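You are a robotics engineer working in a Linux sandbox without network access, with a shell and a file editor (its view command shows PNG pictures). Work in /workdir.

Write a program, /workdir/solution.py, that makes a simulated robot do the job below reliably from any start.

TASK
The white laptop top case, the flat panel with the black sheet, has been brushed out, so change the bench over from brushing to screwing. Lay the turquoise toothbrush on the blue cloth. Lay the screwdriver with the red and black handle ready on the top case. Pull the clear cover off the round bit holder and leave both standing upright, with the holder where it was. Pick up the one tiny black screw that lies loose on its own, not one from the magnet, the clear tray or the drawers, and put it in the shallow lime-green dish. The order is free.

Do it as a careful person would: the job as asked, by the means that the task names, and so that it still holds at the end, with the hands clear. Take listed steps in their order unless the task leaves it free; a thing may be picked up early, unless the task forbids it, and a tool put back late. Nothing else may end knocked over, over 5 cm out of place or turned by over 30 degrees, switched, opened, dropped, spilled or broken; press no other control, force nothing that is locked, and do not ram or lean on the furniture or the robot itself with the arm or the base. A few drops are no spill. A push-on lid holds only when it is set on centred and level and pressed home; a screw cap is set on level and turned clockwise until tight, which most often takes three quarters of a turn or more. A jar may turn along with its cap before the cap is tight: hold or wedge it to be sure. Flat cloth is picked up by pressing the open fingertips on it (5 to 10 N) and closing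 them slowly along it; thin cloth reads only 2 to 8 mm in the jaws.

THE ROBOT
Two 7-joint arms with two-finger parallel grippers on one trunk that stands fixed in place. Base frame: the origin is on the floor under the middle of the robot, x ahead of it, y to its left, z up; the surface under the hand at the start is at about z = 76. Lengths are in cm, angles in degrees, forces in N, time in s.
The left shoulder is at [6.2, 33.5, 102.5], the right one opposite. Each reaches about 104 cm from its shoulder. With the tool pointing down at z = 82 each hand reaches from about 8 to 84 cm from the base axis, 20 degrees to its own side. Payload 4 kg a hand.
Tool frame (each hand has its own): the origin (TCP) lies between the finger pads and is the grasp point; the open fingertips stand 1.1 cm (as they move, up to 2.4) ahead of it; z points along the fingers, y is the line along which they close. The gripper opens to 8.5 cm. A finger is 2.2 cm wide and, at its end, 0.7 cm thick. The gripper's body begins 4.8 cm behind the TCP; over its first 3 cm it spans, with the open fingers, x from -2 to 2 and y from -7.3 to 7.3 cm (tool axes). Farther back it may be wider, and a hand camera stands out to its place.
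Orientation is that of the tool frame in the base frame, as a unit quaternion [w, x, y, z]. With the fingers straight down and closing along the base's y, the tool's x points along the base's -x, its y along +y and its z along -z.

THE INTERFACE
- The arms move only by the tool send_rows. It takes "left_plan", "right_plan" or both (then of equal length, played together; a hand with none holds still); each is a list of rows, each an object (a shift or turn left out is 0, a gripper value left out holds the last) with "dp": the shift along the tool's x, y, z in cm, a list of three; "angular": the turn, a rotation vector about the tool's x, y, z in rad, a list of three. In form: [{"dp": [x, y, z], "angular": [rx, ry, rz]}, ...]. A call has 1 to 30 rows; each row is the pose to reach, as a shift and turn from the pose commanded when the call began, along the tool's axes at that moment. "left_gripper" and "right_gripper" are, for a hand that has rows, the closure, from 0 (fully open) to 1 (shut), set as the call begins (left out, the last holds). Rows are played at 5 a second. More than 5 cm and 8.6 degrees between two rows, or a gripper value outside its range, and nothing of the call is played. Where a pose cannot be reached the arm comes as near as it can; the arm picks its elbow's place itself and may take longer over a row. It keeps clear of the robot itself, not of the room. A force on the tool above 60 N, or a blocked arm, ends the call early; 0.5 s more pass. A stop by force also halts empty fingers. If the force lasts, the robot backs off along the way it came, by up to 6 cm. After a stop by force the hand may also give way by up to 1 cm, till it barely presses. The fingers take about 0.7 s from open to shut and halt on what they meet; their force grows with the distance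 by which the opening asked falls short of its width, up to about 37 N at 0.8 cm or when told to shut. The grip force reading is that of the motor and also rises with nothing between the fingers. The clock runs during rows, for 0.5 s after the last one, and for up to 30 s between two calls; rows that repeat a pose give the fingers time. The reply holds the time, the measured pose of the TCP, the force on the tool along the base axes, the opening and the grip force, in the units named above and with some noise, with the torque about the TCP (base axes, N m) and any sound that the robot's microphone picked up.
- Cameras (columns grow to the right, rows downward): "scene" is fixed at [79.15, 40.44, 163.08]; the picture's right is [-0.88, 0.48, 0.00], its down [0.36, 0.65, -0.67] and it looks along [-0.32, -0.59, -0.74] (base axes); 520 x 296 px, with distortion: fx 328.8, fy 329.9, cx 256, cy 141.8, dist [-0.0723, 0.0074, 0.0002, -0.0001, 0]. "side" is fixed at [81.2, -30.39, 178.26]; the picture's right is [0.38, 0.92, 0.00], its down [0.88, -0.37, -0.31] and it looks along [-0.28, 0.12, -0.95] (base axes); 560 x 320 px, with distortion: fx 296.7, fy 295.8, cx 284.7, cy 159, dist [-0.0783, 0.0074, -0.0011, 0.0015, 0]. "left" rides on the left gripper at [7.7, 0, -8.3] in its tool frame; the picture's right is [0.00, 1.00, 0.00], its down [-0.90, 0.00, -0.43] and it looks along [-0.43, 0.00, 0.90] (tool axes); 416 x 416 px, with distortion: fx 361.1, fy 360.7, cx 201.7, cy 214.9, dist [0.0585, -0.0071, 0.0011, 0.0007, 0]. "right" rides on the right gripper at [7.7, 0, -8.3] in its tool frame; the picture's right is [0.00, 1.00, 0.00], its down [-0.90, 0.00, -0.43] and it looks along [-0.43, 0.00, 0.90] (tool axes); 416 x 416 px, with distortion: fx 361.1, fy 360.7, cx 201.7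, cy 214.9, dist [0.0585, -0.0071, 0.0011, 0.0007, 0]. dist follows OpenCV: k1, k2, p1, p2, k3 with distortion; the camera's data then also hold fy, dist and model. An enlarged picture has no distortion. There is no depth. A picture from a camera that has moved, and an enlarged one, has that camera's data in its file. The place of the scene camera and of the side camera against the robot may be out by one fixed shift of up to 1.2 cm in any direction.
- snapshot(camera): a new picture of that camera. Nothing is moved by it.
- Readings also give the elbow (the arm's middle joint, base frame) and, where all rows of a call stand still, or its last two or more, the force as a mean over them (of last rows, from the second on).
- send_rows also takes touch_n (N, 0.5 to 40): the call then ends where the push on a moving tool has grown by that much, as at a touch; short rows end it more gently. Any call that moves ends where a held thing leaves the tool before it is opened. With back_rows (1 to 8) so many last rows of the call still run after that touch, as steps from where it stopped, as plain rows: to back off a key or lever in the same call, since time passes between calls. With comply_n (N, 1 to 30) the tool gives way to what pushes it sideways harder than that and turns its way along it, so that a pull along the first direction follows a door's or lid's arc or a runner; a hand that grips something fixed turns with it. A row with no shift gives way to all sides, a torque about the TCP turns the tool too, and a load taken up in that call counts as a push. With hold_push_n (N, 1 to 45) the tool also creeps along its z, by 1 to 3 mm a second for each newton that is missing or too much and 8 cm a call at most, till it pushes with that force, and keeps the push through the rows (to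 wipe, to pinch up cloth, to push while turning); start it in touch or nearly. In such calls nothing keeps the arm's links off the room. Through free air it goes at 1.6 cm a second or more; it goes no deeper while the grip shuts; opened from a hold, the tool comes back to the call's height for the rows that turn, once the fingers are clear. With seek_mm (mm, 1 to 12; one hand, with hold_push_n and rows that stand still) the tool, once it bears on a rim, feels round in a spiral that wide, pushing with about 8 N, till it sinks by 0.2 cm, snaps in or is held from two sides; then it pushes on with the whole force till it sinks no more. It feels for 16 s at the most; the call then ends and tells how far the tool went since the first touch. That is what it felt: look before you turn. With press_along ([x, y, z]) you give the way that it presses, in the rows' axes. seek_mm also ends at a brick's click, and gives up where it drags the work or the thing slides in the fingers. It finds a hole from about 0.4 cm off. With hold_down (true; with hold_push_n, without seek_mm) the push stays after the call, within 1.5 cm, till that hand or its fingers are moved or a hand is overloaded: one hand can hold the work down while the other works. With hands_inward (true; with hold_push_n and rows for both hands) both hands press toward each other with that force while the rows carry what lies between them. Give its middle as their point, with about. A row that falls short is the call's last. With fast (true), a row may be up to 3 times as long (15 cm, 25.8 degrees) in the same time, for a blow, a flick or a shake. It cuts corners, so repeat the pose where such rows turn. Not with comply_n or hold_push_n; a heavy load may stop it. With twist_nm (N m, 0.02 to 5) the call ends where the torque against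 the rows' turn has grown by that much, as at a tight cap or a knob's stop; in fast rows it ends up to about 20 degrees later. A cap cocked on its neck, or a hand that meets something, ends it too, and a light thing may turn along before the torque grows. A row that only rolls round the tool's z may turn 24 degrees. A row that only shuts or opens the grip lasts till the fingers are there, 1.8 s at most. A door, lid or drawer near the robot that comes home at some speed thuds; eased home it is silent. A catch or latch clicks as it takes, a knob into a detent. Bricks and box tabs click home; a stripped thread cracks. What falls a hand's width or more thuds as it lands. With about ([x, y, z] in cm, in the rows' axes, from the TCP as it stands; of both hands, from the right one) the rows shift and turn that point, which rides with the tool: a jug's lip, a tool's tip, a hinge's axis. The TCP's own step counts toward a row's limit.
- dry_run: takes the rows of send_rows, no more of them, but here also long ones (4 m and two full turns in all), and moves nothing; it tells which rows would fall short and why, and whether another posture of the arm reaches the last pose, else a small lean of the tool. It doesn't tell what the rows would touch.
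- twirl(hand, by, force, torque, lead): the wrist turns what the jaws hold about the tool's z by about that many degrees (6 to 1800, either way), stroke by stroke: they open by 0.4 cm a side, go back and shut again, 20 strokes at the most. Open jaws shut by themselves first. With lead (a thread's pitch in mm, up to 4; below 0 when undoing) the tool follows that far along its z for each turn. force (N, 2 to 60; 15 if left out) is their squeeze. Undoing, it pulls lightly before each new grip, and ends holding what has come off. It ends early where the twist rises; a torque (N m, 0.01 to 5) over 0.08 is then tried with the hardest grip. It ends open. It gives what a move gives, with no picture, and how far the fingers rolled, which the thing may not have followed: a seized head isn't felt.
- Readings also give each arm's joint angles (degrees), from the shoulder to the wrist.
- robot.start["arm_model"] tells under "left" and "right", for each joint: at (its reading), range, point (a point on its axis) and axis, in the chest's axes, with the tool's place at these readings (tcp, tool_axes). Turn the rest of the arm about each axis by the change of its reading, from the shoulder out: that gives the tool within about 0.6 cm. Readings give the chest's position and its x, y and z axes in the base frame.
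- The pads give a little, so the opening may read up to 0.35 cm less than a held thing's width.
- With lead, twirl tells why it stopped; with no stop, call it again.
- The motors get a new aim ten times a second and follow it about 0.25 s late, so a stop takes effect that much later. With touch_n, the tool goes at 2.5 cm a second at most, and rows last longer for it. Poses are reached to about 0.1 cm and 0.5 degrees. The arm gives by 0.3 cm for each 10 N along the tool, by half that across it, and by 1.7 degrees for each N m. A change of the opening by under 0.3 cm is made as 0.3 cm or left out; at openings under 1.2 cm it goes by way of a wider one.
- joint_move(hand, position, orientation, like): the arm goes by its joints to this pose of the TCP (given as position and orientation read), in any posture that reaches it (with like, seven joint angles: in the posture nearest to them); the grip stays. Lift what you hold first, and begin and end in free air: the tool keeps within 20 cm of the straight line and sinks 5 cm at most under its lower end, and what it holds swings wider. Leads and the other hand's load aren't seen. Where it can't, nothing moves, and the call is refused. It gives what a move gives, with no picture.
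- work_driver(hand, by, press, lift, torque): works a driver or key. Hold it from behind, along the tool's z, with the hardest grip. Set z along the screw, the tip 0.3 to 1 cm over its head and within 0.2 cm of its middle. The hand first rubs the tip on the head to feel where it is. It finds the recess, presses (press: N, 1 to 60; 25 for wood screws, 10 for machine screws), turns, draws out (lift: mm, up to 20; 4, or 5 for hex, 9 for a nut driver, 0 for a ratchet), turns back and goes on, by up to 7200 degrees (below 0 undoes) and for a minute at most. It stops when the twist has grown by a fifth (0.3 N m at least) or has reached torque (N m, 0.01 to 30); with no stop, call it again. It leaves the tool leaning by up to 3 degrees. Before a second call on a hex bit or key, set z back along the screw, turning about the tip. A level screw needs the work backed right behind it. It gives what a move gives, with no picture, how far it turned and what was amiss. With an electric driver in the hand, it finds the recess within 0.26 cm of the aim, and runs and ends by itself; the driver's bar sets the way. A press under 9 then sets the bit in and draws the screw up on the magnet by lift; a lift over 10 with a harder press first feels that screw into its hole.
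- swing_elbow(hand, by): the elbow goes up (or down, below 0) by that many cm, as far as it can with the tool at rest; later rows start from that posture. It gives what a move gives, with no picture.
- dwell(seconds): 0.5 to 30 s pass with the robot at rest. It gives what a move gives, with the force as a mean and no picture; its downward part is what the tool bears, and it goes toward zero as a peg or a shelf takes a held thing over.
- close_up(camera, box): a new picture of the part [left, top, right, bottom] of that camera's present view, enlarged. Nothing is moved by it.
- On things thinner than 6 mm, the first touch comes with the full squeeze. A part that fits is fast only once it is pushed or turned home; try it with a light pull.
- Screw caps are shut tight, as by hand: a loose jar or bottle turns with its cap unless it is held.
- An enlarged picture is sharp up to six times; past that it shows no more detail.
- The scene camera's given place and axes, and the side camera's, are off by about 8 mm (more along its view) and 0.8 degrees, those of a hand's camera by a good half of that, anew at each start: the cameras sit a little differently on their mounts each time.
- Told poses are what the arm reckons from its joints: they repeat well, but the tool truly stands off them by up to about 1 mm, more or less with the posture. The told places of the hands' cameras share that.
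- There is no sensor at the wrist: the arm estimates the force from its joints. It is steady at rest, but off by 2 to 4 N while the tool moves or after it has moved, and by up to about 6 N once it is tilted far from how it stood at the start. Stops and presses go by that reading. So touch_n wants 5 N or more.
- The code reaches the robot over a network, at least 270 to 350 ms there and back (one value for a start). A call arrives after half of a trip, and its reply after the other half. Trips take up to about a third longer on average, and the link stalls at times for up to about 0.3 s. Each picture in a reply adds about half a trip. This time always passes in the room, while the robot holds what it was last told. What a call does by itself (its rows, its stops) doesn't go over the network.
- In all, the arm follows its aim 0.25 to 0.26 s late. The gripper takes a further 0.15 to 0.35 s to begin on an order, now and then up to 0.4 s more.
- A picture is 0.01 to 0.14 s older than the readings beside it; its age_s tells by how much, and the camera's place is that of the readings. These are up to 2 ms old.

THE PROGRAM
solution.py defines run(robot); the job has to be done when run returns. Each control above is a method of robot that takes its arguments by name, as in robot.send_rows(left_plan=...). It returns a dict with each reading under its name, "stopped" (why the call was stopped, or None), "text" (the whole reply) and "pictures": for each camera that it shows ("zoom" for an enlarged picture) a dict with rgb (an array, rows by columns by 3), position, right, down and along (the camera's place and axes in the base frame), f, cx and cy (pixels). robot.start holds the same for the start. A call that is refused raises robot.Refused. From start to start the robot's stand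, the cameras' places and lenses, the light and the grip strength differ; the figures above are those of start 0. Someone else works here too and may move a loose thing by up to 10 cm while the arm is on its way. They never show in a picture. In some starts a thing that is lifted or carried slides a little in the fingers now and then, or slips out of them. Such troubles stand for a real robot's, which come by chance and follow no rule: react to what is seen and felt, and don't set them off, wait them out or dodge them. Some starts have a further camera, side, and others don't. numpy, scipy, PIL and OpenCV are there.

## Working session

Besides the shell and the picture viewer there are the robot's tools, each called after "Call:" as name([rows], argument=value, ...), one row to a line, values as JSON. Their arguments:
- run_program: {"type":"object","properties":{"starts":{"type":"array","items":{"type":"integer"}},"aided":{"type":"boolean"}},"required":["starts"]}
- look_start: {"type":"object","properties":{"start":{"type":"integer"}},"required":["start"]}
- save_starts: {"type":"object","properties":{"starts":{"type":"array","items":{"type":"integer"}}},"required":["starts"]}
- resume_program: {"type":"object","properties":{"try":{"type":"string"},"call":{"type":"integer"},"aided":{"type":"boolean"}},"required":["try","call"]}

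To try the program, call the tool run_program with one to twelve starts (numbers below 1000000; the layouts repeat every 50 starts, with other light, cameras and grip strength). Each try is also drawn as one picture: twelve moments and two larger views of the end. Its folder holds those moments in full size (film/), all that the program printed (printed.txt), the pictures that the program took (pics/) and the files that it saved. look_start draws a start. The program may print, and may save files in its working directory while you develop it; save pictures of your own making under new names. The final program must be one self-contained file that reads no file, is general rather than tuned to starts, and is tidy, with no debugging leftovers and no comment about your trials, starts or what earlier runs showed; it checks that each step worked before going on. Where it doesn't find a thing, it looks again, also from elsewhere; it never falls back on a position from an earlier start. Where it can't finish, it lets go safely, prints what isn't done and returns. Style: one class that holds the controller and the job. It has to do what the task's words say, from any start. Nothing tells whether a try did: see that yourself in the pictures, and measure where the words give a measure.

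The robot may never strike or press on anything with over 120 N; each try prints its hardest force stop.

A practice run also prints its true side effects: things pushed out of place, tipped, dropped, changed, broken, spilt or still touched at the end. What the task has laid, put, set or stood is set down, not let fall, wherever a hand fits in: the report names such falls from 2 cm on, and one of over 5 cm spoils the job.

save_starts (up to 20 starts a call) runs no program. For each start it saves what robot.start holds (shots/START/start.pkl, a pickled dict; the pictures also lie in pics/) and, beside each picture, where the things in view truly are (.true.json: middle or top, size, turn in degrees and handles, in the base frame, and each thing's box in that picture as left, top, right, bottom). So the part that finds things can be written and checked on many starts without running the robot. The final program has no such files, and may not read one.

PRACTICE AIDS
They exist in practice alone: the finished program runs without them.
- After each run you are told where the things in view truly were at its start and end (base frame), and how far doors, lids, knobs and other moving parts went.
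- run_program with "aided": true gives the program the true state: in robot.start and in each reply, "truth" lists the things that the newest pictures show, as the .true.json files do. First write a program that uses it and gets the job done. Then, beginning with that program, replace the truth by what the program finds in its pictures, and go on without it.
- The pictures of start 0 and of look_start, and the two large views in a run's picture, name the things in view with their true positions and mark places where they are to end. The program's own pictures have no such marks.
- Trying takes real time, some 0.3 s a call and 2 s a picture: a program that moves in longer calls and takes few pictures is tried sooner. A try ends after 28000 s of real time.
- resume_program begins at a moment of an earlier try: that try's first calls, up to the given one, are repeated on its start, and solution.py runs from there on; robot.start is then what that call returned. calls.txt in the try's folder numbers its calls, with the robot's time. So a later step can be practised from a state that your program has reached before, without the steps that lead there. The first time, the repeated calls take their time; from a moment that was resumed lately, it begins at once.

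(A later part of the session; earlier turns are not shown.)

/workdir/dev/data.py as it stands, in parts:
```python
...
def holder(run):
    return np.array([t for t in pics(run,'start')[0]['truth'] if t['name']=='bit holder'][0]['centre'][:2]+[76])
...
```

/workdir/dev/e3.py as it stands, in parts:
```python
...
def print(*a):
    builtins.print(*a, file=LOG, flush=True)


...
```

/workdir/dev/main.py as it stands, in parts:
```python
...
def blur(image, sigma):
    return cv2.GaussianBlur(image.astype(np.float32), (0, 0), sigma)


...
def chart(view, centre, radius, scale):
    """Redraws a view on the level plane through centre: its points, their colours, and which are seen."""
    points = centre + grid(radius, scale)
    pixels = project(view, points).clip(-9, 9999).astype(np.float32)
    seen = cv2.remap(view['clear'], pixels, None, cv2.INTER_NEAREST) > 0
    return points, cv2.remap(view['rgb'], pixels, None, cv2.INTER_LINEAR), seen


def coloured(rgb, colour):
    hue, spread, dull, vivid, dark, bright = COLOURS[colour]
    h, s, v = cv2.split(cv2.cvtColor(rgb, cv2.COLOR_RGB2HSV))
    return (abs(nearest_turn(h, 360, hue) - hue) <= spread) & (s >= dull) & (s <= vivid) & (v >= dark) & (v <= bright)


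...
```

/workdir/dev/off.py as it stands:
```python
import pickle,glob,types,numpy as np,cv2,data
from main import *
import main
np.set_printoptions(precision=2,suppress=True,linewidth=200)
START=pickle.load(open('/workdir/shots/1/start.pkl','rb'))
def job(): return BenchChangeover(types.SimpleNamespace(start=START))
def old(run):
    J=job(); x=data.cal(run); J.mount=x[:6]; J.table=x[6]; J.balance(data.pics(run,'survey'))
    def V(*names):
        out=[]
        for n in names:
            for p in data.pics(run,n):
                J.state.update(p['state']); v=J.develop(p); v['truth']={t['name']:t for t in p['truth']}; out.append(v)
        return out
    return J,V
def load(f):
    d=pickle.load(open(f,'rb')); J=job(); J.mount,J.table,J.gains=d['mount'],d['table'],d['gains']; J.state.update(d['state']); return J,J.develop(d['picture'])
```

```bash
cd /workdir; sed 's/(right hand): the force on the tool changed by as much as was asked.* at \[/TOUCH at [/; s/(left hand): the force on the tool changed by as much as was asked.* at \[/TOUCH at [/; s/\.00//g; s/  */ /g' runs/011_start2/log.txt | awk '/^#1[7-9][0-9]/{exit} {print}' | grep -v "sight\|locate\|confirm\|touch_down\|let_go" | sed 's/ t [0-9.]*$//; s/right/R/; s/ -> None//' | cut -c1-190
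```

```text
#1 rest (left) at [ 49.43 49.24 106.99] F [-0.5, 0.2, 0.6] w 8.51 j [-21 21 0 76 0 83 1]
#2 rest (R) at [ 51.56 -33.33 106.97] F [2.5, 2.1, -1.1] w 8.51 j [-1 20 -1 78 0 82 0]
#3 move (R [ 55.08 -26.38 107. ] (88 0 0)) at [ 55.11 -26.39 107.04] F [0.8, 0.6, 0.9] w 8.51 j [ -4 27 -19 68 8 86 74]
#6 move (R [ 55.08 -26.38 107. ] (-72 0 0)) at [ 55.09 -26.38 107.09] F [2.9, 0.9, 1.2] w 8.51 j [ 16 26 14 69 -6 86 -75]
#9 move (R [ 54.88 -46.55 115.22] (-15 25 0)) at [ 54.8 -46.65 115.09] F [1.6, -0.1, -0.1] w 8.51 j [-7 8 11 84 -3 63 3]
#12 move (R [ 73.94 -23.73 115.22] (8 25 0)) at [ 73.92 -23.61 115.12] F [0.2, -1.0, 2.1] w 8.51 j [ 9 36 3 41 -2 78 1]
#15 move (R [ 52.1 3.01 115.22] (38 25 0)) at [ 51.99 2.97 115.19] F [2.9, -0.5, 3.2] w 8.51 j [34 19 -7 69 3 66 -2]
#17 calibrate () ([-0.23 -0.3 -0.24 0.17 -0.11 0.24] 75.96 [1. 1. 1.])
#17 balance () ([-0.23 -0.3 -0.24 0.17 -0.11 0.24] 75.96 [0.89 0.91 0.9 ])
#17 survey () 
#17 fit_shape (view top case [ 58.36 -47.4 126.12] 32) -> ([ 85.19 -29.1 76.76] 73 0.05 0.25) 
#17 fit_shape (view top case [ 77.52 -22.87 126.11] 32) -> ([ 88.18 -12.03 76.76] -3 0.84 1) 
#17 fit_shape (view top case [ 54.67 5.49 126.15] 32) -> ([84.88 0.15 76.76] 343 0.21 0.46) 
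#17 candidates (top case (view view view)) -> ([ 88.18 -12.03 76.76]) 
#18 move (R [ 82.6 -13.47 106.93] (14.46 30 0) 3.50) at [ 82.62 -13.4 106.9 ] F [0.3, 1.4, 1.7] w 8.51 j [14 51 0 31 0 69 0]
#20 fit_shape (view top case [ 85.14 -12.44 118.14] 32) -> ([ 88.16 -12.08 76.76] -3 0.82 1) 
#20 candidates (top case (view)) -> ([ 88.16 -12.08 76.76]) 
#20 fit_shape (view top case [ 88.16 -12.08 76.76] 3) -> ([ 88.16 -12.08 76.76] -3 0.82 1) 
#20 fit_shape (view screwdriver [ 58.36 -47.4 126.12] 32) -> ([ 27.5 -67.43 76.96] 292 0 0.04) 
#20 fit_shape (view screwdriver [ 77.52 -22.87 126.11] 32) -> ([67.01 -2.19 76.96] 358 0.83 1) 
#20 fit_shape (view screwdriver [ 54.67 5.49 126.15] 32) -> ([67.13 -1.92 76.96] 0 0.83 1) 
#20 candidates (screwdriver (view view view)) -> ([67.13 -1.92 76.96]) 
#21 move (R [ 64.43 -3.3 107.19] (27.04 25 0) 3.50) at [ 64.38 -3.35 107.19] F [1.9, 0.6, 0.9] w 8.51 j [25 30 -3 66 2 58 -1]
#23 fit_shape (view screwdriver [ 67.58 -1.4 118.1 ] 32) -> ([67.01 -1.97 76.96] 0 0.76 1) 
#23 candidates (screwdriver (view)) -> ([67.01 -1.97 76.96]) 
#23 fit_shape (view screwdriver [67.01 -1.97 76.96] 3) -> ([67.01 -1.97 76.96] 0 0.76 1) 
#23 within (top case [59.21 -1.97 76.96]) -> False 
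#23 lies_on (screwdriver top case) -> False 
#23 choose_tilt (screwdriver top case 1.50) -> (35 0) 
#24 grip (R 3.60) at [ 64.44 -3.36 107.15] F [2.1, 0.9, 0.7] w 3.64 j [25 30 -4 66 2 59 -1]
#25 move (R [64.81 -1.97 83.08] (0 35 0) 3.50) at [64.86 -1.95 83.14] F [1.0, 0.5, 0.7] w 3.64 j [ 53 48 27 92 7 15 -46]
#27 fit_shape (view screwdriver [67.01 -1.97 76.96] 3) -> ([66.93 -1.97 76.96] 0 0.94 0.71) 
#28 move (R [64.72 -1.97 81.58] (0 35 0) 1) at [64.75 -1.96 81.47] F [0.2, -0.4, 0.7] w 3.64 j [ 53 50 27 93 7 12 -47]
#29 move (R [64.72 -1.97 80.18]) {'step': 0.5, 'touch_n': 6} at [64.79 -1.99 80.27] F [2.2, 0.2, 1.6] w 3.64 j [ 53 51 27 93 6 11 -47]
#30 move (R [64.72 -1.97 77.58]) {'step': 0.1, 'touch_n': 5} -> stopped in row 21 TOUCH at [64.69 -1.95 78.57] F [0.2, 0.5, 1.9] w 3.64 j [ 53 53 27 93 6 9 -47]
#31 move (R [64.69 -1.95 78.87]) {'step': 1.0} at [64.7 -1.97 78.91] F [0.6, -0.3, 1.3] w 3.64 j [ 53 53 27 94 6 9 -47]
#32 grip (R 0) at [64.71 -1.96 78.92] F [0.6, -0.3, 1.3] w 1.51 j [ 53 53 27 94 6 9 -47]
#33 move (R [64.71 -1.96 82.12]) {'step': 1.0} at [64.69 -1.97 82.08] F [0.3, 0.9, 0.4] w 1.51 j [ 53 49 27 93 6 13 -46]
#33 take (screwdriver 1.50 35 0) -> True 
#34 move (R [86.48 -5.92 82.48] (22 35 0)) {'step': 2} at [86.48 -5.82 82.41] F [2.9, 0.3, 0.2] w 1.51 j [ 14 66 -11 47 12 33 -1]
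#34 carry (screwdriver [86.48 -5.92 79.28] (22 35 0)) -> True 
#36 fit_shape (view top case [ 88.16 -12.08 76.76] 0.60 (-3)) -> ([ 88.34 -12.08 76.76] -2 0.81 0.21) 
#36 fit_shape (view top case [ 88.16 -12.08 76.76] 6 (-3)) -> ([ 88.34 -12.08 76.76] -2 0.81 0.21) 
#36 bed_in_place (top case) -> True 
#37 move (R [86.48 -5.92 80.88]) {'step': 0.5, 'touch_n': 6} at [86.49 -5.96 80.85] F [1.5, -0.5, 0.5] w 1.51 j [ 14 67 -11 48 12 31 -1]
#38 move (R [86.48 -5.92 78.28]) {'step': 0.1, 'touch_n': 5} -> stopped in row 18 TOUCH at [86.53 -5.91 79.64] F [2.5, 0.2, 2.5] w 1.51 j [ 14 68 -11 48 12 30 -1]
#39 move (R [86.48 -5.92 78.28]) {'step': 0.1, 'touch_n': 5} -> stopped in row 8 TOUCH at [86.51 -5.89 79.64] F [1.6, 0.5, 2.1] w 1.51 j [ 14 68 -11 48 12 30 -1]
#40 move (R [86.51 -5.89 79.94]) {'step': 1.0} at [86.51 -5.89 79.9 ] F [3.3, -0.5, -1.2] w 1.51 j [ 14 68 -11 48 12 30 -1]
#41 grip (R 3.01) at [86.52 -5.89 79.9 ] F [3.3, -0.5, -0.7] w 3.01 j [ 14 68 -11 48 12 30 -1]
#41 transfer (screwdriver top case 1.50) 
#42 move (R [86.52 -5.89 90.96]) {'step': 2.5} at [86.4 -5.9 90.98] F [0.9, 0.2, -0.4] w 3.01 j [ 14 61 -12 42 11 42 0]
#43 move (R [ 81.07 -7.74 106.93] (18.73 30 0) 3.50) at [ 81.07 -7.69 106.77] F [3.3, -1.3, -0.4] w 3.01 j [ 16 52 -10 30 9 69 -2]
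#44 grip (R 8.50) at [ 81.11 -7.7 106.93] F [2.9, -1.3, 1.4] w 8.48 j [ 16 52 -10 30 10 69 -3]
#45 move (R [ 82.59 -13.52 106.93] (14.43 30 0) 3.50) at [ 82.61 -13.47 106.92] F [1.0, 1.0, 0.4] w 8.48 j [ 12 51 -10 32 9 68 -2]
#47 fit_shape (view top case [ 85.08 -12.5 118.19] 32) -> ([ 88.28 -12.14 76.76] -2 0.78 1) 
#47 candidates (top case (view)) -> ([ 88.28 -12.14 76.76]) 
#47 fit_shape (view top case [ 88.28 -12.14 76.76] 3) -> ([ 88.28 -12.14 76.76] -2 0.78 1) 
#48 move (R [ 81.03 -7.67 106.93] (18.78 30 0) 3.50) at [ 81.07 -7.72 107. ] F [0.6, -0.6, 1.6] w 8.48 j [ 16 52 -10 30 9 69 -3]
#50 fit_shape (view screwdriver [ 83.53 -6.56 118.19] 32) -> ([88.74 -4.86 76.96] 22 0.89 1) 
#50 candidates (screwdriver (view)) -> ([88.74 -4.86 76.96]) 
#50 fit_shape (view screwdriver [88.74 -4.86 76.96] 3) -> ([88.74 -4.86 76.96] 22 0.89 1) 
#50 within (top case [81.51 -7.78 76.96]) -> True 
#50 within (top case [95.97 -1.93 76.96]) -> True 
#50 lies_on (screwdriver top case) -> True 
#50 deliver (screwdriver top case) -> False 
#50 fit_shape (view cloth [ 58.36 -47.4 126.12] 32) -> ([ 91.01 -14.88 76.36] 80 0 0) 
#50 fit_shape (view cloth [ 77.52 -22.87 126.11] 32) -> ([45.97 10.14 76.36] 19 0 0) 
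#50 fit_shape (view cloth [ 54.67 5.49 126.15] 32) -> ([57.36 13.8 76.36] 0 0.99 1) 
#50 candidates (cloth (view view view)) -> ([57.36 13.8 76.36]) 
#51 move (R [ 55.12 11.76 107.19] (42.31 25 0) 3.50) at [ 55.03 11.71 107.06] F [1.2, 1.4, 0.3] w 8.48 j [ 34 32 -15 64 11 60 -7]
#53 fit_shape (view cloth [ 57.58 14.46 118.07] 32) -> ([57.33 13.85 76.36] 0 0.99 1) 
#53 candidates (cloth (view)) -> ([57.33 13.85 76.36]) 
#53 fit_shape (view cloth [57.33 13.85 76.36] 3) -> ([57.33 13.85 76.36] 0 0.99 1) 
#53 fit_shape (view toothbrush [ 58.36 -47.4 126.12] 32) -> ([ 75.63 -19.71 77.06] 38 0.96 0.27) 
#53 fit_shape (view toothbrush [ 77.52 -22.87 126.11] 32) -> ([ 76.06 -19.45 77.06] 37 0.96 1) 
#53 fit_shape (view toothbrush [ 54.67 5.49 126.15] 32) -> ([ 31.43 -26.82 77.06] 94 0 0) 
#53 candidates (toothbrush (view view view)) -> ([ 76.06 -19.45 77.06]) 
#54 move (R [ 73.08 -20.04 107.19] (11.15 25 0) 3.50) at [ 73.07 -20.07 107.21] F [1.5, 0.2, -0.9] w 8.48 j [ 6 35 -9 59 6 62 -3]
#56 fit_shape (view toothbrush [ 76.61 -19.09 118.26] 32) -> ([ 76.1 -19.43 77.06] 36 0.96 1) 
#56 candidates (toothbrush (view)) -> ([ 76.1 -19.43 77.06]) 
#56 fit_shape (view toothbrush [ 76.1 -19.43 77.06] 3) -> ([ 76.1 -19.43 77.06] 36 0.96 1) 
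#56 within (cloth [ 69.46 -24.25 77.06]) -> False 
#56 lies_on (toothbrush cloth) -> False 
#56 choose_tilt (toothbrush cloth 2.20) -> (20 0) 
#57 grip (R 3.60) at [ 73.09 -20.06 107.26] F [1.5, -0.1, 0.0] w 3.6 j [ 6 35 -9 59 7 62 -3]
#58 move (R [ 74.15 -20.84 83.12] (36 20 0) 3.50) at [ 74.12 -20.82 83.21] F [2.3, -1.0, 1.2] w 3.6 j [ -3 53 -19 69 7 42 26]
#60 fit_shape (view toothbrush [ 76.1 -19.43 77.06] 3) -> ([ 76.18 -19.34 77.06] 36 0.94 1) 
#61 move (R [ 74.23 -20.76 81.62] (36 20 0) 1) at [ 74.25 -20.8 81.6 ] F [3.4, 0.0, 0.9] w 3.6 j [ -3 55 -18 69 8 40 26]
#62 move (R [ 74.23 -20.76 80.22]) {'step': 0.5, 'touch_n': 6} at [ 74.3 -20.77 80.28] F [2.2, 1.1, -0.4] w 3.6 j [ -3 56 -18 70 8 39 26]
#63 move (R [ 74.23 -20.76 77.62]) {'step': 0.1, 'touch_n': 5} -> stopped in row 18 TOUCH at [ 74.25 -20.7 78.72] F [1.6, 0.8, 3.5] w 3.6 j [ -3 57 -18 70 8 37 26]
#64 move (R [ 74.25 -20.7 79.02]) {'step': 1.0} at [ 74.24 -20.72 79.09] F [2.7, 0.6, 0.2] w 3.6 j [ -3 57 -18 70 8 37 26]
#65 grip (R 0) at [ 74.24 -20.72 79.07] F [2.7, 0.5, 0.3] w 1.44 j [ -3 57 -18 70 8 37 26]
#66 move (R [ 74.24 -20.72 82.27]) {'step': 1.0} at [ 74.25 -20.75 82.24] F [1.0, -0.1, 0.6] w 1.44 j [ -3 54 -18 69 7 41 26]
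#66 take (toothbrush 2.20 20 0) -> True 
#67 move (R [55.63 12.15 82.22] (45 20 0)) {'step': 2} at [55.58 12.14 82.12] F [1.0, 1.5, -0.4] w 1.44 j [37 49 -8 79 10 33 -4]
#67 carry (toothbrush [55.63 12.15 79.02] (45 20 0)) -> True 
#69 fit_shape (view cloth [57.33 13.85 76.36] 0.60 (0)) -> ([57.7 13.97 76.36] 0 0.88 0.67) 
#69 fit_shape (view cloth [57.33 13.85 76.36] 6 (0)) -> ([57.7 13.97 76.36] 0 0.88 0.67) 
#69 bed_in_place (cloth) -> True 
#70 move (R [55.63 12.15 80.62]) {'step': 0.5, 'touch_n': 6} at [55.65 12.15 80.63] F [1.9, 0.7, -0.7] w 1.44 j [37 50 -8 79 10 31 -4]
#71 move (R [55.63 12.15 78.02]) {'step': 0.1, 'touch_n': 5} -> stopped in row 20 TOUCH at [55.73 12.2 79.17] F [1.9, 0.3, 1.4] w 1.4 j [37 52 -8 79 10 30 -4]
#72 move (R [55.73 12.2 79.47]) {'step': 1.0} at [55.63 12.11 79.32] F [2.4, -0.5, -0.9] w 1.4 j [37 52 -8 80 10 30 -4]
#73 grip (R 2.90) at [55.66 12.14 79.36] F [2.5, -0.6, -0.9] w 2.88 j [37 52 -8 80 10 30 -4]
#73 transfer (toothbrush cloth 2.20) 
#74 move (R [55.66 12.14 90.96]) {'step': 2.5} at [55.55 12.15 91. ] F [1.4, 1.9, -0.3] w 2.88 j [ 36 42 -10 74 9 44 -3]
#75 move (R [ 53.41 10.1 107.19] (42.24 25 0) 3.50) at [ 53.36 10.1 107.1 ] F [1.3, 1.5, 1.5] w 2.88 j [ 36 29 -11 70 7 57 -4]
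#76 grip (R 8.50) at [ 53.36 10.09 107.15] F [0.9, 1.0, 0.9] w 8.51 j [ 36 28 -11 70 7 57 -4]
#77 move (R [ 55.09 11.8 107.19] (42.36 25 0) 3.50) at [ 55.14 11.8 107.23] F [3.0, -1.3, 0.2] w 8.51 j [ 37 32 -10 63 7 60 -4]
#79 fit_shape (view cloth [ 57.63 14.56 118.15] 32) -> ([57.38 13.83 76.36] 1 0.92 1) 
#79 candidates (cloth (view)) -> ([57.38 13.83 76.36]) 
#79 fit_shape (view cloth [57.38 13.83 76.36] 3) -> ([57.38 13.83 76.36] 1 0.92 1) 
#80 move (R [ 53.33 10.1 107.19] (42.28 25 0) 3.50) at [ 53.33 10.09 107.16] F [1.0, 0.7, 1.5] w 8.51 j [ 36 29 -10 70 7 57 -4]
#82 fit_shape (view toothbrush [ 55.87 12.88 118.16] 32) -> ([57.15 13.74 77.06] 45 0.95 1) 
#82 candidates (toothbrush (view)) -> ([57.15 13.74 77.06]) 
#82 fit_shape (view toothbrush [57.15 13.74 77.06] 3) -> ([57.15 13.74 77.06] 45 0.95 1) 
#82 within (cloth [51.35 7.94 77.06]) -> True 
#82 within (cloth [62.95 19.54 77.06]) -> True 
#82 lies_on (toothbrush cloth) -> True 
#82 deliver (toothbrush cloth) -> False 
#82 fit_shape (view dish [ 58.36 -47.4 126.12] 32) -> ([ 55.45 -22.5 77.56] 0 0.83 0.78) 
#82 fit_shape (view dish [ 77.52 -22.87 126.11] 32) -> ([ 55.52 -22. 77.56] 0 1 0.97) 
#82 fit_shape (view dish [ 54.67 5.49 126.15] 32) -> ([ 54.77 -21.45 77.56] 0 0.98 0.18) 
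#82 candidates (dish (view view view)) -> ([ 55.52 -22. 77.56]) 
#83 move (R [ 55.25 -22.06 107.53] (12.79 20 0) 3.50) at [ 55.12 -22.06 107.43] F [2.0, 0.6, 0.7] w 8.51 j [11 12 -1 90 0 57 0]
#85 fit_shape (view dish [ 59.57 -20.9 117.99] 32) -> ([ 55.02 -22.06 77.56] 0 1 1) 
#85 candidates (dish (view)) -> ([ 55.02 -22.06 77.56]) 
#85 fit_shape (view dish [ 55.02 -22.06 77.56] 3) -> ([ 55.02 -22.06 77.56] 0 1 1) 
#85 dark_specks (view [ 58.36 -47.4 126.12] 32 12) -> ((0.34 [ 73.09 -33.07 76.41] 0.42) (0.22 [ 80.28 -51.56 76.41] 0.82) (0.56 [ 82.02 -33.21 76.41] 0.75) (0.22 [ 85.24 -32.7 76.41] 1.32))
#85 within (top case [ 73.09 -33.07 76.41]) -> False 
#85 within (top case [ 80.28 -51.56 76.41]) -> False 
#85 within (top case [ 82.02 -33.21 76.41]) -> False 
#85 within (top case [ 85.24 -32.7 76.41]) -> False 
#85 dark_specks (view [ 77.52 -22.87 126.11] 32 12) -> ((0.31 [ 73.1 -33.07 76.41] 0.45) (0.22 [ 78.22 -50.69 76.41] 1.54) (0.43 [ 81.77 -33.3 76.41] 0.67) (0.40 [81.75 -2.63 76.41] 0.69) (0
#85 within (top case [ 73.1 -33.07 76.41]) -> False 
#85 within (top case [ 78.22 -50.69 76.41]) -> False 
#85 within (top case [ 81.77 -33.3 76.41]) -> False 
#85 within (top case [81.75 -2.63 76.41]) -> True 
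#85 within (top case [81.84 -8.19 76.41]) -> True 
#85 within (top case [ 81.99 -41.88 76.41]) -> False 
#85 within (top case [ 84.76 -32.99 76.41]) -> False 
#85 within (top case [ 86.61 -32.07 76.41]) -> False 
#85 within (top case [ 86.96 -45.35 76.41]) -> False 
#85 within (top case [96.3 1.24 76.41]) -> True 
#85 within (top case [103.62 -8.05 76.41]) -> False 
#85 dark_specks (view [ 54.67 5.49 126.15] 32 12) -> ((0.27 [34.7 -2.03 76.41] 0.86) (0.53 [34.76 8.46 76.41] 0.76) (0.26 [76.68 23.38 76.41] 0.77) (0.29 [78.16 21.69 76.41] 0.95) (0.24 [80.
#85 within (top case [34.7 -2.03 76.41]) -> False 
#85 within (top case [34.76 8.46 76.41]) -> False 
#85 within (top case [76.68 23.38 76.41]) -> False 
#85 within (top case [78.16 21.69 76.41]) -> False 
#85 within (top case [80.11 14.9 76.41]) -> False 
#85 within (top case [81.86 -2.72 76.41]) -> True 
#85 within (top case [81.97 -8.32 76.41]) -> True 
#85 candidates (screw (view view view)) -> ([ 73.09 -33.07 76.41] [ 86.61 -32.07 76.41] [ 81.77 -33.3 76.41] [34.76 8.46 76.41]) 
#86 move (R [ 70.06 -33.08 107.19] (0.23 25 0) 3.50) at [ 70.1 -32.97 107.2 ] F [0.4, -1.5, 0.9] w 8.51 j [ 2 28 4 70 -3 57 2]
#88 dark_specks (view [ 73.73 -32.73 118.18] 32 12) -> ((0.44 [ 73.06 -33.06 76.41] 0.37) (0.25 [ 80.59 -55.02 76.41] 0.53) (0.52 [ 81.84 -33.28 76.41] 0.72)) 
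#88 within (top case [ 73.06 -33.06 76.41]) -> False 
#88 within (top case [ 80.59 -55.02 76.41]) -> False 
#88 within (top case [ 81.84 -33.28 76.41]) -> False 
#88 candidates (screw (view)) -> ([ 73.06 -33.06 76.41] [ 80.59 -55.02 76.41] [ 81.84 -33.28 76.41]) 
#89 dark_specks (view [ 73.06 -33.06 76.41] 2.50 30) -> ((0.61 [ 73.01 -33.1 76.41] 0.54)) 
#89 within (dish [ 72.71 -33.1 76.41]) -> False 
#89 lies_on (screw dish) -> False 
#89 choose_tilt (screw dish 0) -> (0 0) 
#90 grip (R 2) at [ 70.1 -32.99 107.2 ] F [0.6, -1.4, 1.0] w 1.96 j [ 2 28 4 70 -3 57 2]
#91 move (R [ 73.01 -33.1 82.89] (0.21 0 0) 3.50) at [ 73.02 -33.31 82.98] F [1.0, 0.0, 1.5] w 1.96 j [ 1 61 4 45 -3 74 2]
#94 dark_specks (view [ 73.01 -33.1 76.41] 2.50 30) -> ((0.59 [ 73.03 -33.08 76.41] 0.64)) 
#95 move (R [ 73.03 -33.08 81.39] (0.22 0 0) 1) at [ 72.99 -33.04 81.37] F [0.1, 0.1, 0.1] w 1.96 j [ 1 62 4 46 -3 72 2]
#96 move (R [ 73.03 -33.08 79.99]) {'step': 0.5, 'touch_n': 6} at [ 73.04 -33.04 79.96] F [1.7, 1.0, 1.5] w 1.96 j [ 1 63 4 47 -3 70 2]
#97 move (R [ 73.03 -33.08 77.39]) {'step': 0.1, 'touch_n': 5} -> stopped in row 20 TOUCH at [ 73.03 -33.05 78.61] F [0.5, 1.5, 0.4] w 2.0 j [ 1 64 4 48 -3 69 2]
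#98 grip (R 0) at [ 73. -33.12 78.61] F [-0.9, 1.4, -0.2] w 0.49 j [ 1 64 4 48 -3 69 2]
#99 move (R [ 73. -33.12 81.81]) {'step': 1.0} at [ 73.05 -33.15 81.7 ] F [2.4, 0.1, -0.4] w 0.49 j [ 1 62 4 46 -3 72 2]
#99 take (screw 0 0 0) -> True 
#100 move (R [ 55.02 -22.06 81.89] (0 0 0)) {'step': 2} at [ 54.95 -22.11 81.98] F [1.4, 0.6, -0.2] w 0.49 j [ 15 40 3 93 -3 46 -10]
#100 carry (screw [ 55.02 -22.06 78.69] (0 0 0)) -> True 
#102 fit_shape (view dish [ 55.02 -22.06 77.56] 0.60 (0)) -> ([ 55.21 -22.06 77.56] 0 1 0.62) 
#102 fit_shape (view dish [ 55.02 -22.06 77.56] 6 (0)) -> ([ 55.21 -22.06 77.56] 0 1 0.62) 
#102 bed_in_place (dish) -> True 
#103 move (R [ 55.02 -22.06 80.29]) {'step': 0.5, 'touch_n': 6} at [ 55. -22.04 80.29] F [0.2, 2.1, -0.2] w 0.49 j [ 14 42 3 94 -3 44 -10]
#104 move (R [ 55.02 -22.06 77.69]) {'step': 0.1, 'touch_n': 5} -> stopped in row 18 TOUCH at [ 55.03 -22.02 78.85] F [0.1, 0.5, 0.8] w 0.49 j [ 14 44 3 94 -3 43 -10]
#105 grip (R 1.99) at [ 55.03 -22.03 78.85] F [0.5, 0.7, 0.2] w 2.0 j [ 14 44 3 94 -3 43 -10]
#105 transfer (screw dish 0) 
#106 move (R [ 55.03 -22.03 90.96]) {'step': 2.5} at [ 55.01 -22.13 90.98] F [2.9, 0.8, 2.0] w 2.0 j [ 14 33 3 87 -2 60 -10]
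#107 move (R [ 54.75 -22.09 107.53] (12.88 20 0) 3.50) at [ 54.72 -22.03 107.57] F [1.9, 0.1, -0.4] w 2.0 j [13 12 0 91 0 57 0]
#108 grip (R 8.50) at [ 54.73 -22.04 107.47] F [1.8, -0.1, -0.2] w 8.51 j [13 12 1 91 0 57 0]
#109 move (R [ 54.74 -22.12 107.53] (12.85 20 0) 3.50) at [ 54.79 -22.19 107.58] F [2.0, 1.6, 0.8] w 8.51 j [13 12 1 91 0 57 1]
#111 fit_shape (view dish [ 59.22 -20.87 118.17] 32) -> ([ 55.05 -21.84 77.56] 0 1 1) 
#111 candidates (dish (view)) -> ([ 55.05 -21.84 77.56]) 
#111 fit_shape (view dish [ 55.05 -21.84 77.56] 3) -> ([ 55.05 -21.84 77.56] 0 1 1) 
#112 move (R [ 54.67 -22.17 107.53] (12.81 20 0) 3.50) at [ 54.65 -22.11 107.57] F [1.0, 0.6, 1.4] w 8.51 j [13 12 1 91 0 57 1]
#114 dark_specks (view [ 59.09 -20.8 118.17] 32 12) -> ((0.46 [ 55.01 -21.87 76.41] 0.43) (0.24 [ 75.22 -40.62 76.41] 1.54)) 
#114 within (top case [ 55.01 -21.87 76.41]) -> False 
#114 within (top case [ 75.22 -40.62 76.41]) -> False 
#114 candidates (screw (view)) -> ([ 55.01 -21.87 76.41] [ 75.22 -40.62 76.41]) 
#115 dark_specks (view [ 55.01 -21.87 76.41] 2.50 30) -> ((0.67 [ 54.97 -21.91 76.41] 0.50)) 
#115 within (dish [ 54.67 -21.91 76.41]) -> True 
#115 within (dish [ 55.27 -21.91 76.41]) -> True 
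#115 lies_on (screw dish) -> True 
#115 deliver (screw dish) -> False 
#115 pale_discs (view) -> ((0.16 [ 34.76 -52. 78.96]) (0.16 [ 34.76 -51.8 78.96]) (0.16 [ 34.76 -51.6 78.96]) (0.93 [ 50.16 -39.6 78.96]) (0.14 [ 61.76 -74.2 78.96]) (0.13 [ 61.76 -65.2 78.9
#115 pale_discs (view) -> ((0.14 [ 66.92 -14.87 78.96]) (0.13 [ 72.72 -22.87 78.96]) (0.33 [ 73.12 -34.07 78.96]) (0.19 [ 83.72 -43.87 78.96]) (0.28 [ 87.32 -35.07 78.96])) 
#115 pale_discs (view) -> ((0.13 [34.47 -7.51 78.96]) (0.13 [58.07 26.89 78.96]) (0.32 [73.67 5.89 78.96]) (0.15 [81.27 5.89 78.96])) 
#115 candidates (bit holder (view view view)) -> ([ 50.16 -39.6 78.96] [ 73.12 -34.07 78.96] [73.67 5.89 78.96] [ 71.96 -35. 78.96]) 
#116 move (R [ 52.7 -39.96 107.95] (-7.99 15 0) 3.50) at [ 52.66 -40.03 107.87] F [0.4, -0.3, 0.6] w 8.51 j [-1 11 10 90 -3 64 4]
#118 pale_discs (view) -> ((0.16 [ 34.95 -46.46 78.96]) (0.16 [ 34.95 -46.26 78.96]) (0.16 [ 34.95 -46.06 78.96]) (0.16 [ 34.95 -45.86 78.96]) (0.16 [ 34.95 -45.66 78.96]) (0.16 [ 34.95 -45.
#118 candidates (bit holder (view)) -> ([ 50.35 -39.86 78.96] [ 71.75 -33.66 78.96] [ 34.95 -46.46 78.96] [ 34.95 -36.66 78.96]) 
#118 fit_circles (view C1 [ 50.35 -39.86 78.96] 2.50) -> ([ 49.69 -39.75 75.96] 0.86) 
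#121 fit_circles (view C3 [ 49.69 -39.75 75.96] 3 2.80) -> ([ 50.96 -40.08 75.96] 0.70) 
#121 cover_fit (view [ 49.69 -39.75 75.96] 2.80) -> ([ 50.96 -40.08 75.96] 0.70) 
#121 free_spot (view [ 50.96 -40.08 75.96] -58.71) -> [ 46.45 -32.65 75.96] 
#122 move (R [ 47.7 -47.52 93.93] (66.29 63 0) 3.50) at [ 47.72 -47.49 93.96] F [4.1, -1.0, 1.1] w 8.51 j [-64 47 -19 94 -42 78 137]
#123 move (R [ 47.7 -47.52 81.93] (66.29 63 0) 3.50) at [ 47.74 -47.51 81.97] F [4.1, -2.3, 0.5] w 8.51 j [-64 61 -18 94 -41 68 147]
#126 fit_circles (view C3 [ 50.96 -40.08 75.96] 3 2.80) -> ([ 50.96 -40.08 75.96] 0.72) 
#126 cover_fit (view [ 50.96 -40.08 75.96] 2.80) -> ([ 50.96 -40.08 75.96] 0.72) 
#127 move (R [ 50.51 -41.11 78.73] (66.29 63 0)) {'step': 0.5, 'touch_n': 8} at [ 50.51 -41.08 78.72] F [3.0, -1.2, 0.2] w 8.51 j [-59 64 -22 99 -46 57 150]
#128 grip (R 5.70) at [ 50.49 -41.05 78.73] F [2.6, -1.6, 0.1] w 5.72 j [-59 64 -22 99 -46 57 150]
#129 move (R [ 50.51 -41.11 76.93]) {'step': 0.1, 'touch_n': 5} -> stopped in row 13 TOUCH at [ 50.52 -41.06 77.86] F [3.6, -1.4, 2.0] w 5.72 j [-59 66 -22 98 -46 57 151]
#130 move (R [ 50.52 -41.06 78.16]) {'step': 1.0} at [ 50.47 -41.18 78.17] F [4.2, -0.5, 1.1] w 5.72 j [-59 65 -22 99 -46 57 150]
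#131 grip (R 4.90) at [ 50.48 -41.18 78.18] F [4.2, -0.6, 1.0] w 4.91 j [-59 65 -22 99 -46 57 150]
#132 grip (R 0) at [ 50.54 -41.08 78.19] F [4.0, -0.8, 0.4] w 4.48 j [-59 65 -22 99 -46 57 150]
#132 hold_holder ([ 50.96 -40.08 75.96] -58.71) -> True 
#134 move (left [ 46.01 -31.92 92.52] (-58.71 65 0) 3.50) at [ 46.01 -31.96 92.59] F [-2.0, 3.3, 0.5] w 8.51 j [ 64 46 9 100 7 -31 -11]
#135 move (left [ 47.57 -34.49 82.52] (-58.71 65 0) 3.50) at [ 47.55 -34.53 82.43] F [-1.6, 2.9, 0.4] w 8.51 j [ 64 60 9 92 5 -38 -12]
#136 move (left [ 50.68 -39.62 82.52] (-58.71 65 0)) {'step': 0.5, 'touch_n': 8} at [ 50.64 -39.54 82.55] F [-2.0, 3.1, -0.6] w 8.51 j [ 62 65 8 78 6 -28 -12]
#137 grip (left 4.70) at [ 50.62 -39.54 82.57] F [-1.4, 2.3, 1.4] w 4.72 j [ 62 65 8 78 6 -28 -12]
#138 grip (left 3.60) at [ 50.69 -39.52 82.57] F [-1.0, 3.7, 2.2] w 4.32 j [ 62 65 8 78 6 -28 -12]
 HEARD pop
#139 move (left [ 50.68 -39.62 83.52] (-58.71 65 0) 0.10) at [ 50.63 -39.62 83.42] F [0.3, 5.7, -0.5] w 4.32 j [ 63 64 8 78 6 -27 -12]
#140 move (left [ 50.68 -39.62 86.72] (-58.71 65 0) 0.50) at [ 50.7 -39.73 86.78] F [-1.4, 1.4, -1.1] w 4.32 j [ 62 60 7 78 8 -24 -12]
#141 move (left [ 46.16 -32.18 86.72] (-58.71 65 0)) {'step': 1.5} at [ 46.12 -32.11 86.76] F [-2.6, 1.3, -0.2] w 4.32 j [ 64 53 9 99 5 -38 -11]
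#142 move (left [ 46.16 -32.18 81.32]) {'step': 0.5, 'touch_n': 6} at [ 46.17 -32.19 81.31] F [-1.3, 2.7, 1.3] w 4.32 j [ 64 60 9 98 4 -43 -10]
#143 move (left [ 46.16 -32.18 78.72]) {'step': 0.1, 'touch_n': 5} -> stopped in row 21 TOUCH at [ 46.17 -32.18 79.71] F [-1.6, 1.8, 2.2] w 4.32 j [ 64 62 9 97 4 -44 -10]
#144 grip (left 5.82) at [ 46.17 -32.18 79.72] F [-1.5, 1.7, 1.2] w 5.89 j [ 64 62 9 97 4 -44 -10]
#144 move_cover ([ 50.96 -40.08 75.96] -58.71 [ 46.45 -32.65 75.96]) 
#145 grip (left 7.39) at [ 46.17 -32.18 79.72] F [-1.3, 1.8, 1.3] w 7.4 j [ 64 62 9 97 4 -44 -10]
#146 grip (left 8.50) at [ 46.17 -32.18 79.72] F [-1.5, 1.9, 1.4] w 8.48 j [ 64 62 9 97 4 -44 -10]
#147 move (left [ 42.52 -26.21 81.72] None 1.50) at [ 42.52 -26.21 81.81] F [-1.4, 2.3, 0.4] w 8.48 j [ 64 57 8 112 3 -54 -9]
#148 move (left [ 42.52 -26.21 90.96]) {'step': 2.5} at [ 42.52 -26.15 90.92] F [-1.9, 2.3, 1.3] w 8.48 j [ 64 44 9 113 5 -42 -9]
#149 move (left [ 40.94 -23.61 107.19] (-58.72 25 0) 3.50) at [ 40.98 -23.67 107.08] F [0.7, 0.5, 0.4] w 8.48 j [ 52 32 -11 63 8 60 -4]
#150 rest (left) at [ 49.49 49.26 106.99] F [-0.7, 0.2, -0.2] w 8.48 j [-20 21 1 76 0 83 1]
#151 move (R [ 50.51 -41.11 77.46]) {'step': 0.1, 'touch_n': 5} -> stopped in row 4 TOUCH at [ 50.51 -41.12 78.19] F [4.4, -1.7, 2.4] w 4.48 j [-59 65 -22 99 -46 57 150]
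#152 grip (R 5.98) at [ 50.51 -41.12 78.18] F [4.4, -1.7, 1.8] w 6.05 j [-59 65 -22 99 -46 57 150]
#153 grip (R 8.50) at [ 50.51 -41.11 78.19] F [4.4, -1.8, 1.8] w 8.51 j [-59 65 -22 99 -46 57 150]
#154 move (R [ 47.7 -47.53 80.18] None 1.50) at [ 47.69 -47.6 80.19] F [4.2, -0.5, 0.1] w 8.51 j [-64 63 -19 93 -40 66 147]
#155 move (R [ 47.7 -47.53 90.96]) {'step': 2.5} at [ 47.73 -47.5 90.91] F [3.4, -0.8, 0.6] w 8.51 j [-65 51 -20 95 -41 74 140]
#156 move (R [ 50.13 -48.35 107.95] (-18.62 15 0) 3.50) at [ 50.1 -48.41 108.02] F [1.1, 0.3, -0.6] w 8.51 j [-10 11 12 90 -3 64 3]
#157 rest (R) at [ 51.56 -33.27 106.98] F [2.0, 0.9, 0.5] w 8.51 j [ 0 20 1 78 0 82 1]
#157 free_hands () 
#158 move (R [ 52.22 -40.12 107.95] (-8.26 15 0) 3.50) at [ 52.2 -40.21 107.97] F [-0.2, 0.7, 0.8] w 8.51 j [-6 11 4 90 -1 64 2]
#160 pale_discs (view) -> ((0.15 [ 34.92 -46.89 78.96]) (0.15 [ 34.92 -36.49 78.96]) (0.61 [ 45.12 -32.29 78.96]) (1.07 [ 50.92 -40.09 78.96])) 
#160 candidates (bit holder (view)) -> ([ 50.92 -40.09 78.96] [ 45.12 -32.29 78.96] [ 34.92 -36.49 78.96] [ 34.92 -46.89 78.96]) 
#160 fit_circles (view C1 [ 50.92 -40.09 78.96] 2.50) -> ([ 51.14 -40.04 75.96] 1) 
#163 fit_circles (view C3 [ 51.14 -40.04 75.96] 3 2.80) -> ([ 48.19 -37.2 75.96] 0.12) 
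#163 cover_fit (view [ 51.14 -40.04 75.96] 2.80) -> ([ 48.19 -37.2 75.96] 0.12) 
#164 move (R [ 52.02 -32.55 108.45] (0.97 10 0) 3.50) at [ 51.98 -32.61 108.36] F [1.2, 1.4, 0.0] w 8.51 j [ 0 13 0 85 -1 72 1]
#167 fit_circles (view C3 [ 46.45 -32.65 75.96] 3 0) -> ([ 46.39 -32.65 75.96] 0.75) 
#167 cover_fit (view [ 46.45 -32.65 75.96] 0) -> ([ 46.39 -32.65 75.96] 0.75) 
#167 uncover () -> False 
#168 move (R [ 82.7 -13.57 106.93] (14.38 30 0) 3.50) at [ 82.68 -13.45 106.99] F [2.0, -1.5, 1.5] w 8.51 j [14 51 -2 31 2 68 0]
```

View /workdir/runs/011_start2/film.png

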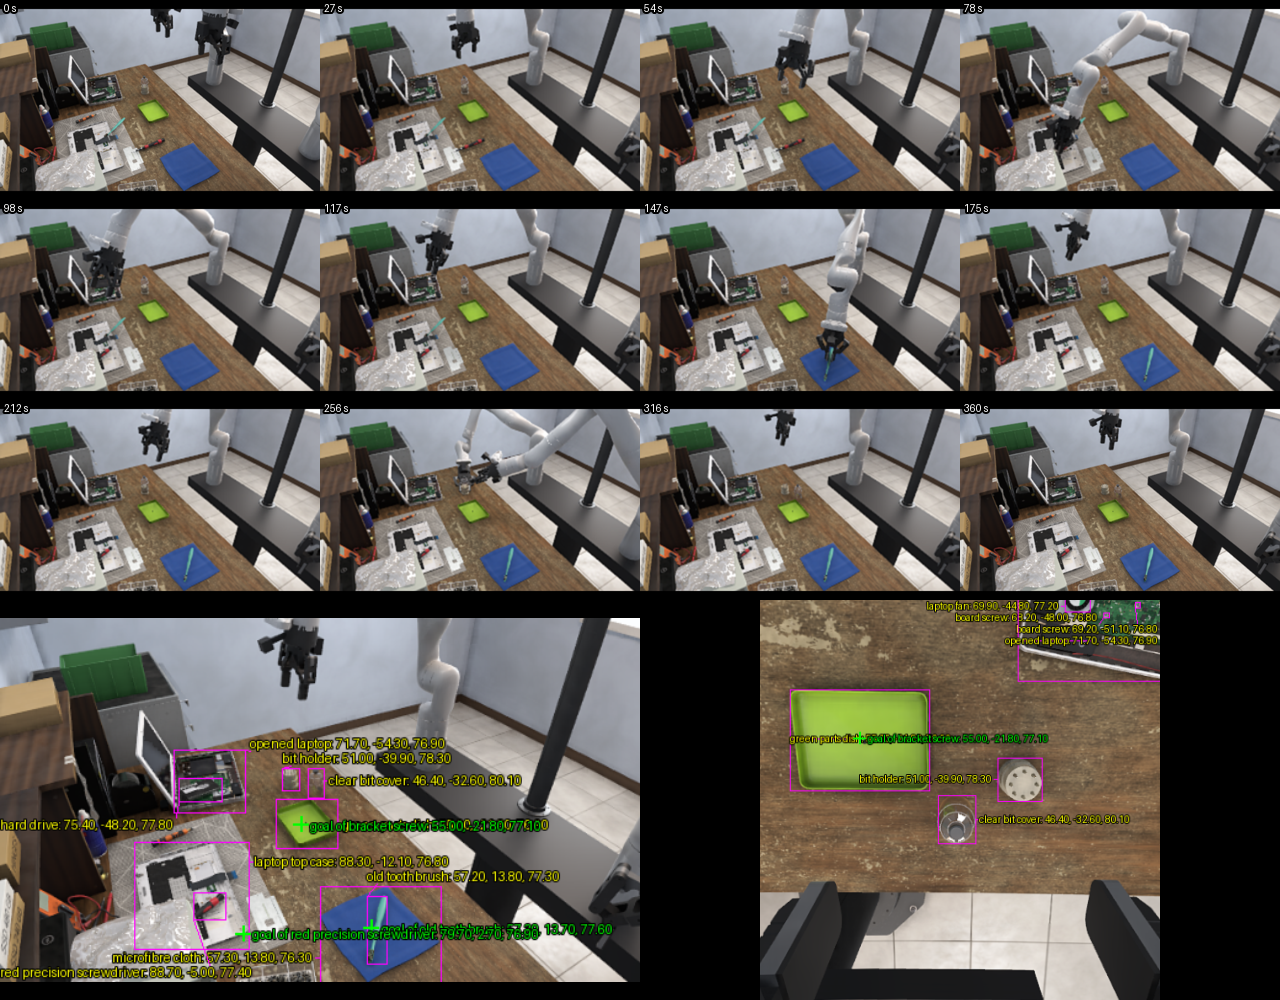

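```bash
cd /workdir/dev && cat > /tmp/t5.py <<'EOF'
import sys; sys.path.insert(0,'/workdir/dev')
from off import *
ims=[]
def do(J,v,H):
    _,rgb,seen=chart(v,H,20,3); w=coloured(blur(rgb,1),'wood')&seen
    hsv=cv2.cvtColor(blur(rgb,1),cv2.COLOR_RGB2HSV)[20:50,30:90].reshape(-1,3); print(np.percentile(hsv,[1,50,99],axis=0).T.ravel(),J.gains*200)
    ims.append(cv2.resize(np.vstack([(rgb*200).clip(0,255).astype(np.uint8)[...,::-1],np.dstack([w*255]*3).astype(np.uint8)]),None,fx=1.5,fy=1.5))
for r,H in (('011_start2',(51,-40,76)),('011_start5',(51,-45,76))):
    n=[l for l in open(f'/workdir/runs/{r}/log.txt') if 'free_spot' in l][0].split()[0][1:]
    do(*load(glob.glob(f'/workdir/runs/{r}/v{int(n)-1}*')[0]),np.array(H))
for run in data.RUNS[:6]:
    J,V=old(run); do(J,V('holder')[0],data.holder(run))
cv2.imwrite('/tmp/m.png',np.hstack(ims))
EOF
python3 /tmp/t5.py
```

```text
[27.91 30.78 35.23  0.23  0.39  0.44  0.5   0.6   0.69] [0.89 0.91 0.9 ]
[26.34 30.45 34.6   0.18  0.39  0.45  0.52  0.62  0.71] [1.15 1.18 1.18]
[26.7  30.72 35.3   0.14  0.39  0.44  0.16  0.56  0.67] [0.69 0.74 0.79]
[ 22.36  30.   223.28   0.05   0.41   0.46   0.18   0.67   0.79] [1.   1.03 1.01]
[23.39 30.44 34.87  0.09  0.41  0.47  0.18  0.63  0.72] [1.17 1.2  1.19]
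[27.03 30.04 34.29  0.15  0.42  0.48  0.19  0.57  0.66] [0.99 1.02 1.01]
[28.24 30.56 35.09  0.31  0.4   0.45  0.32  0.57  0.65] [0.85 0.87 0.85]
[27.73 30.32 33.98  0.18  0.45  0.51  0.17  0.54  0.63] [0.99 1.04 1.1 ]
```

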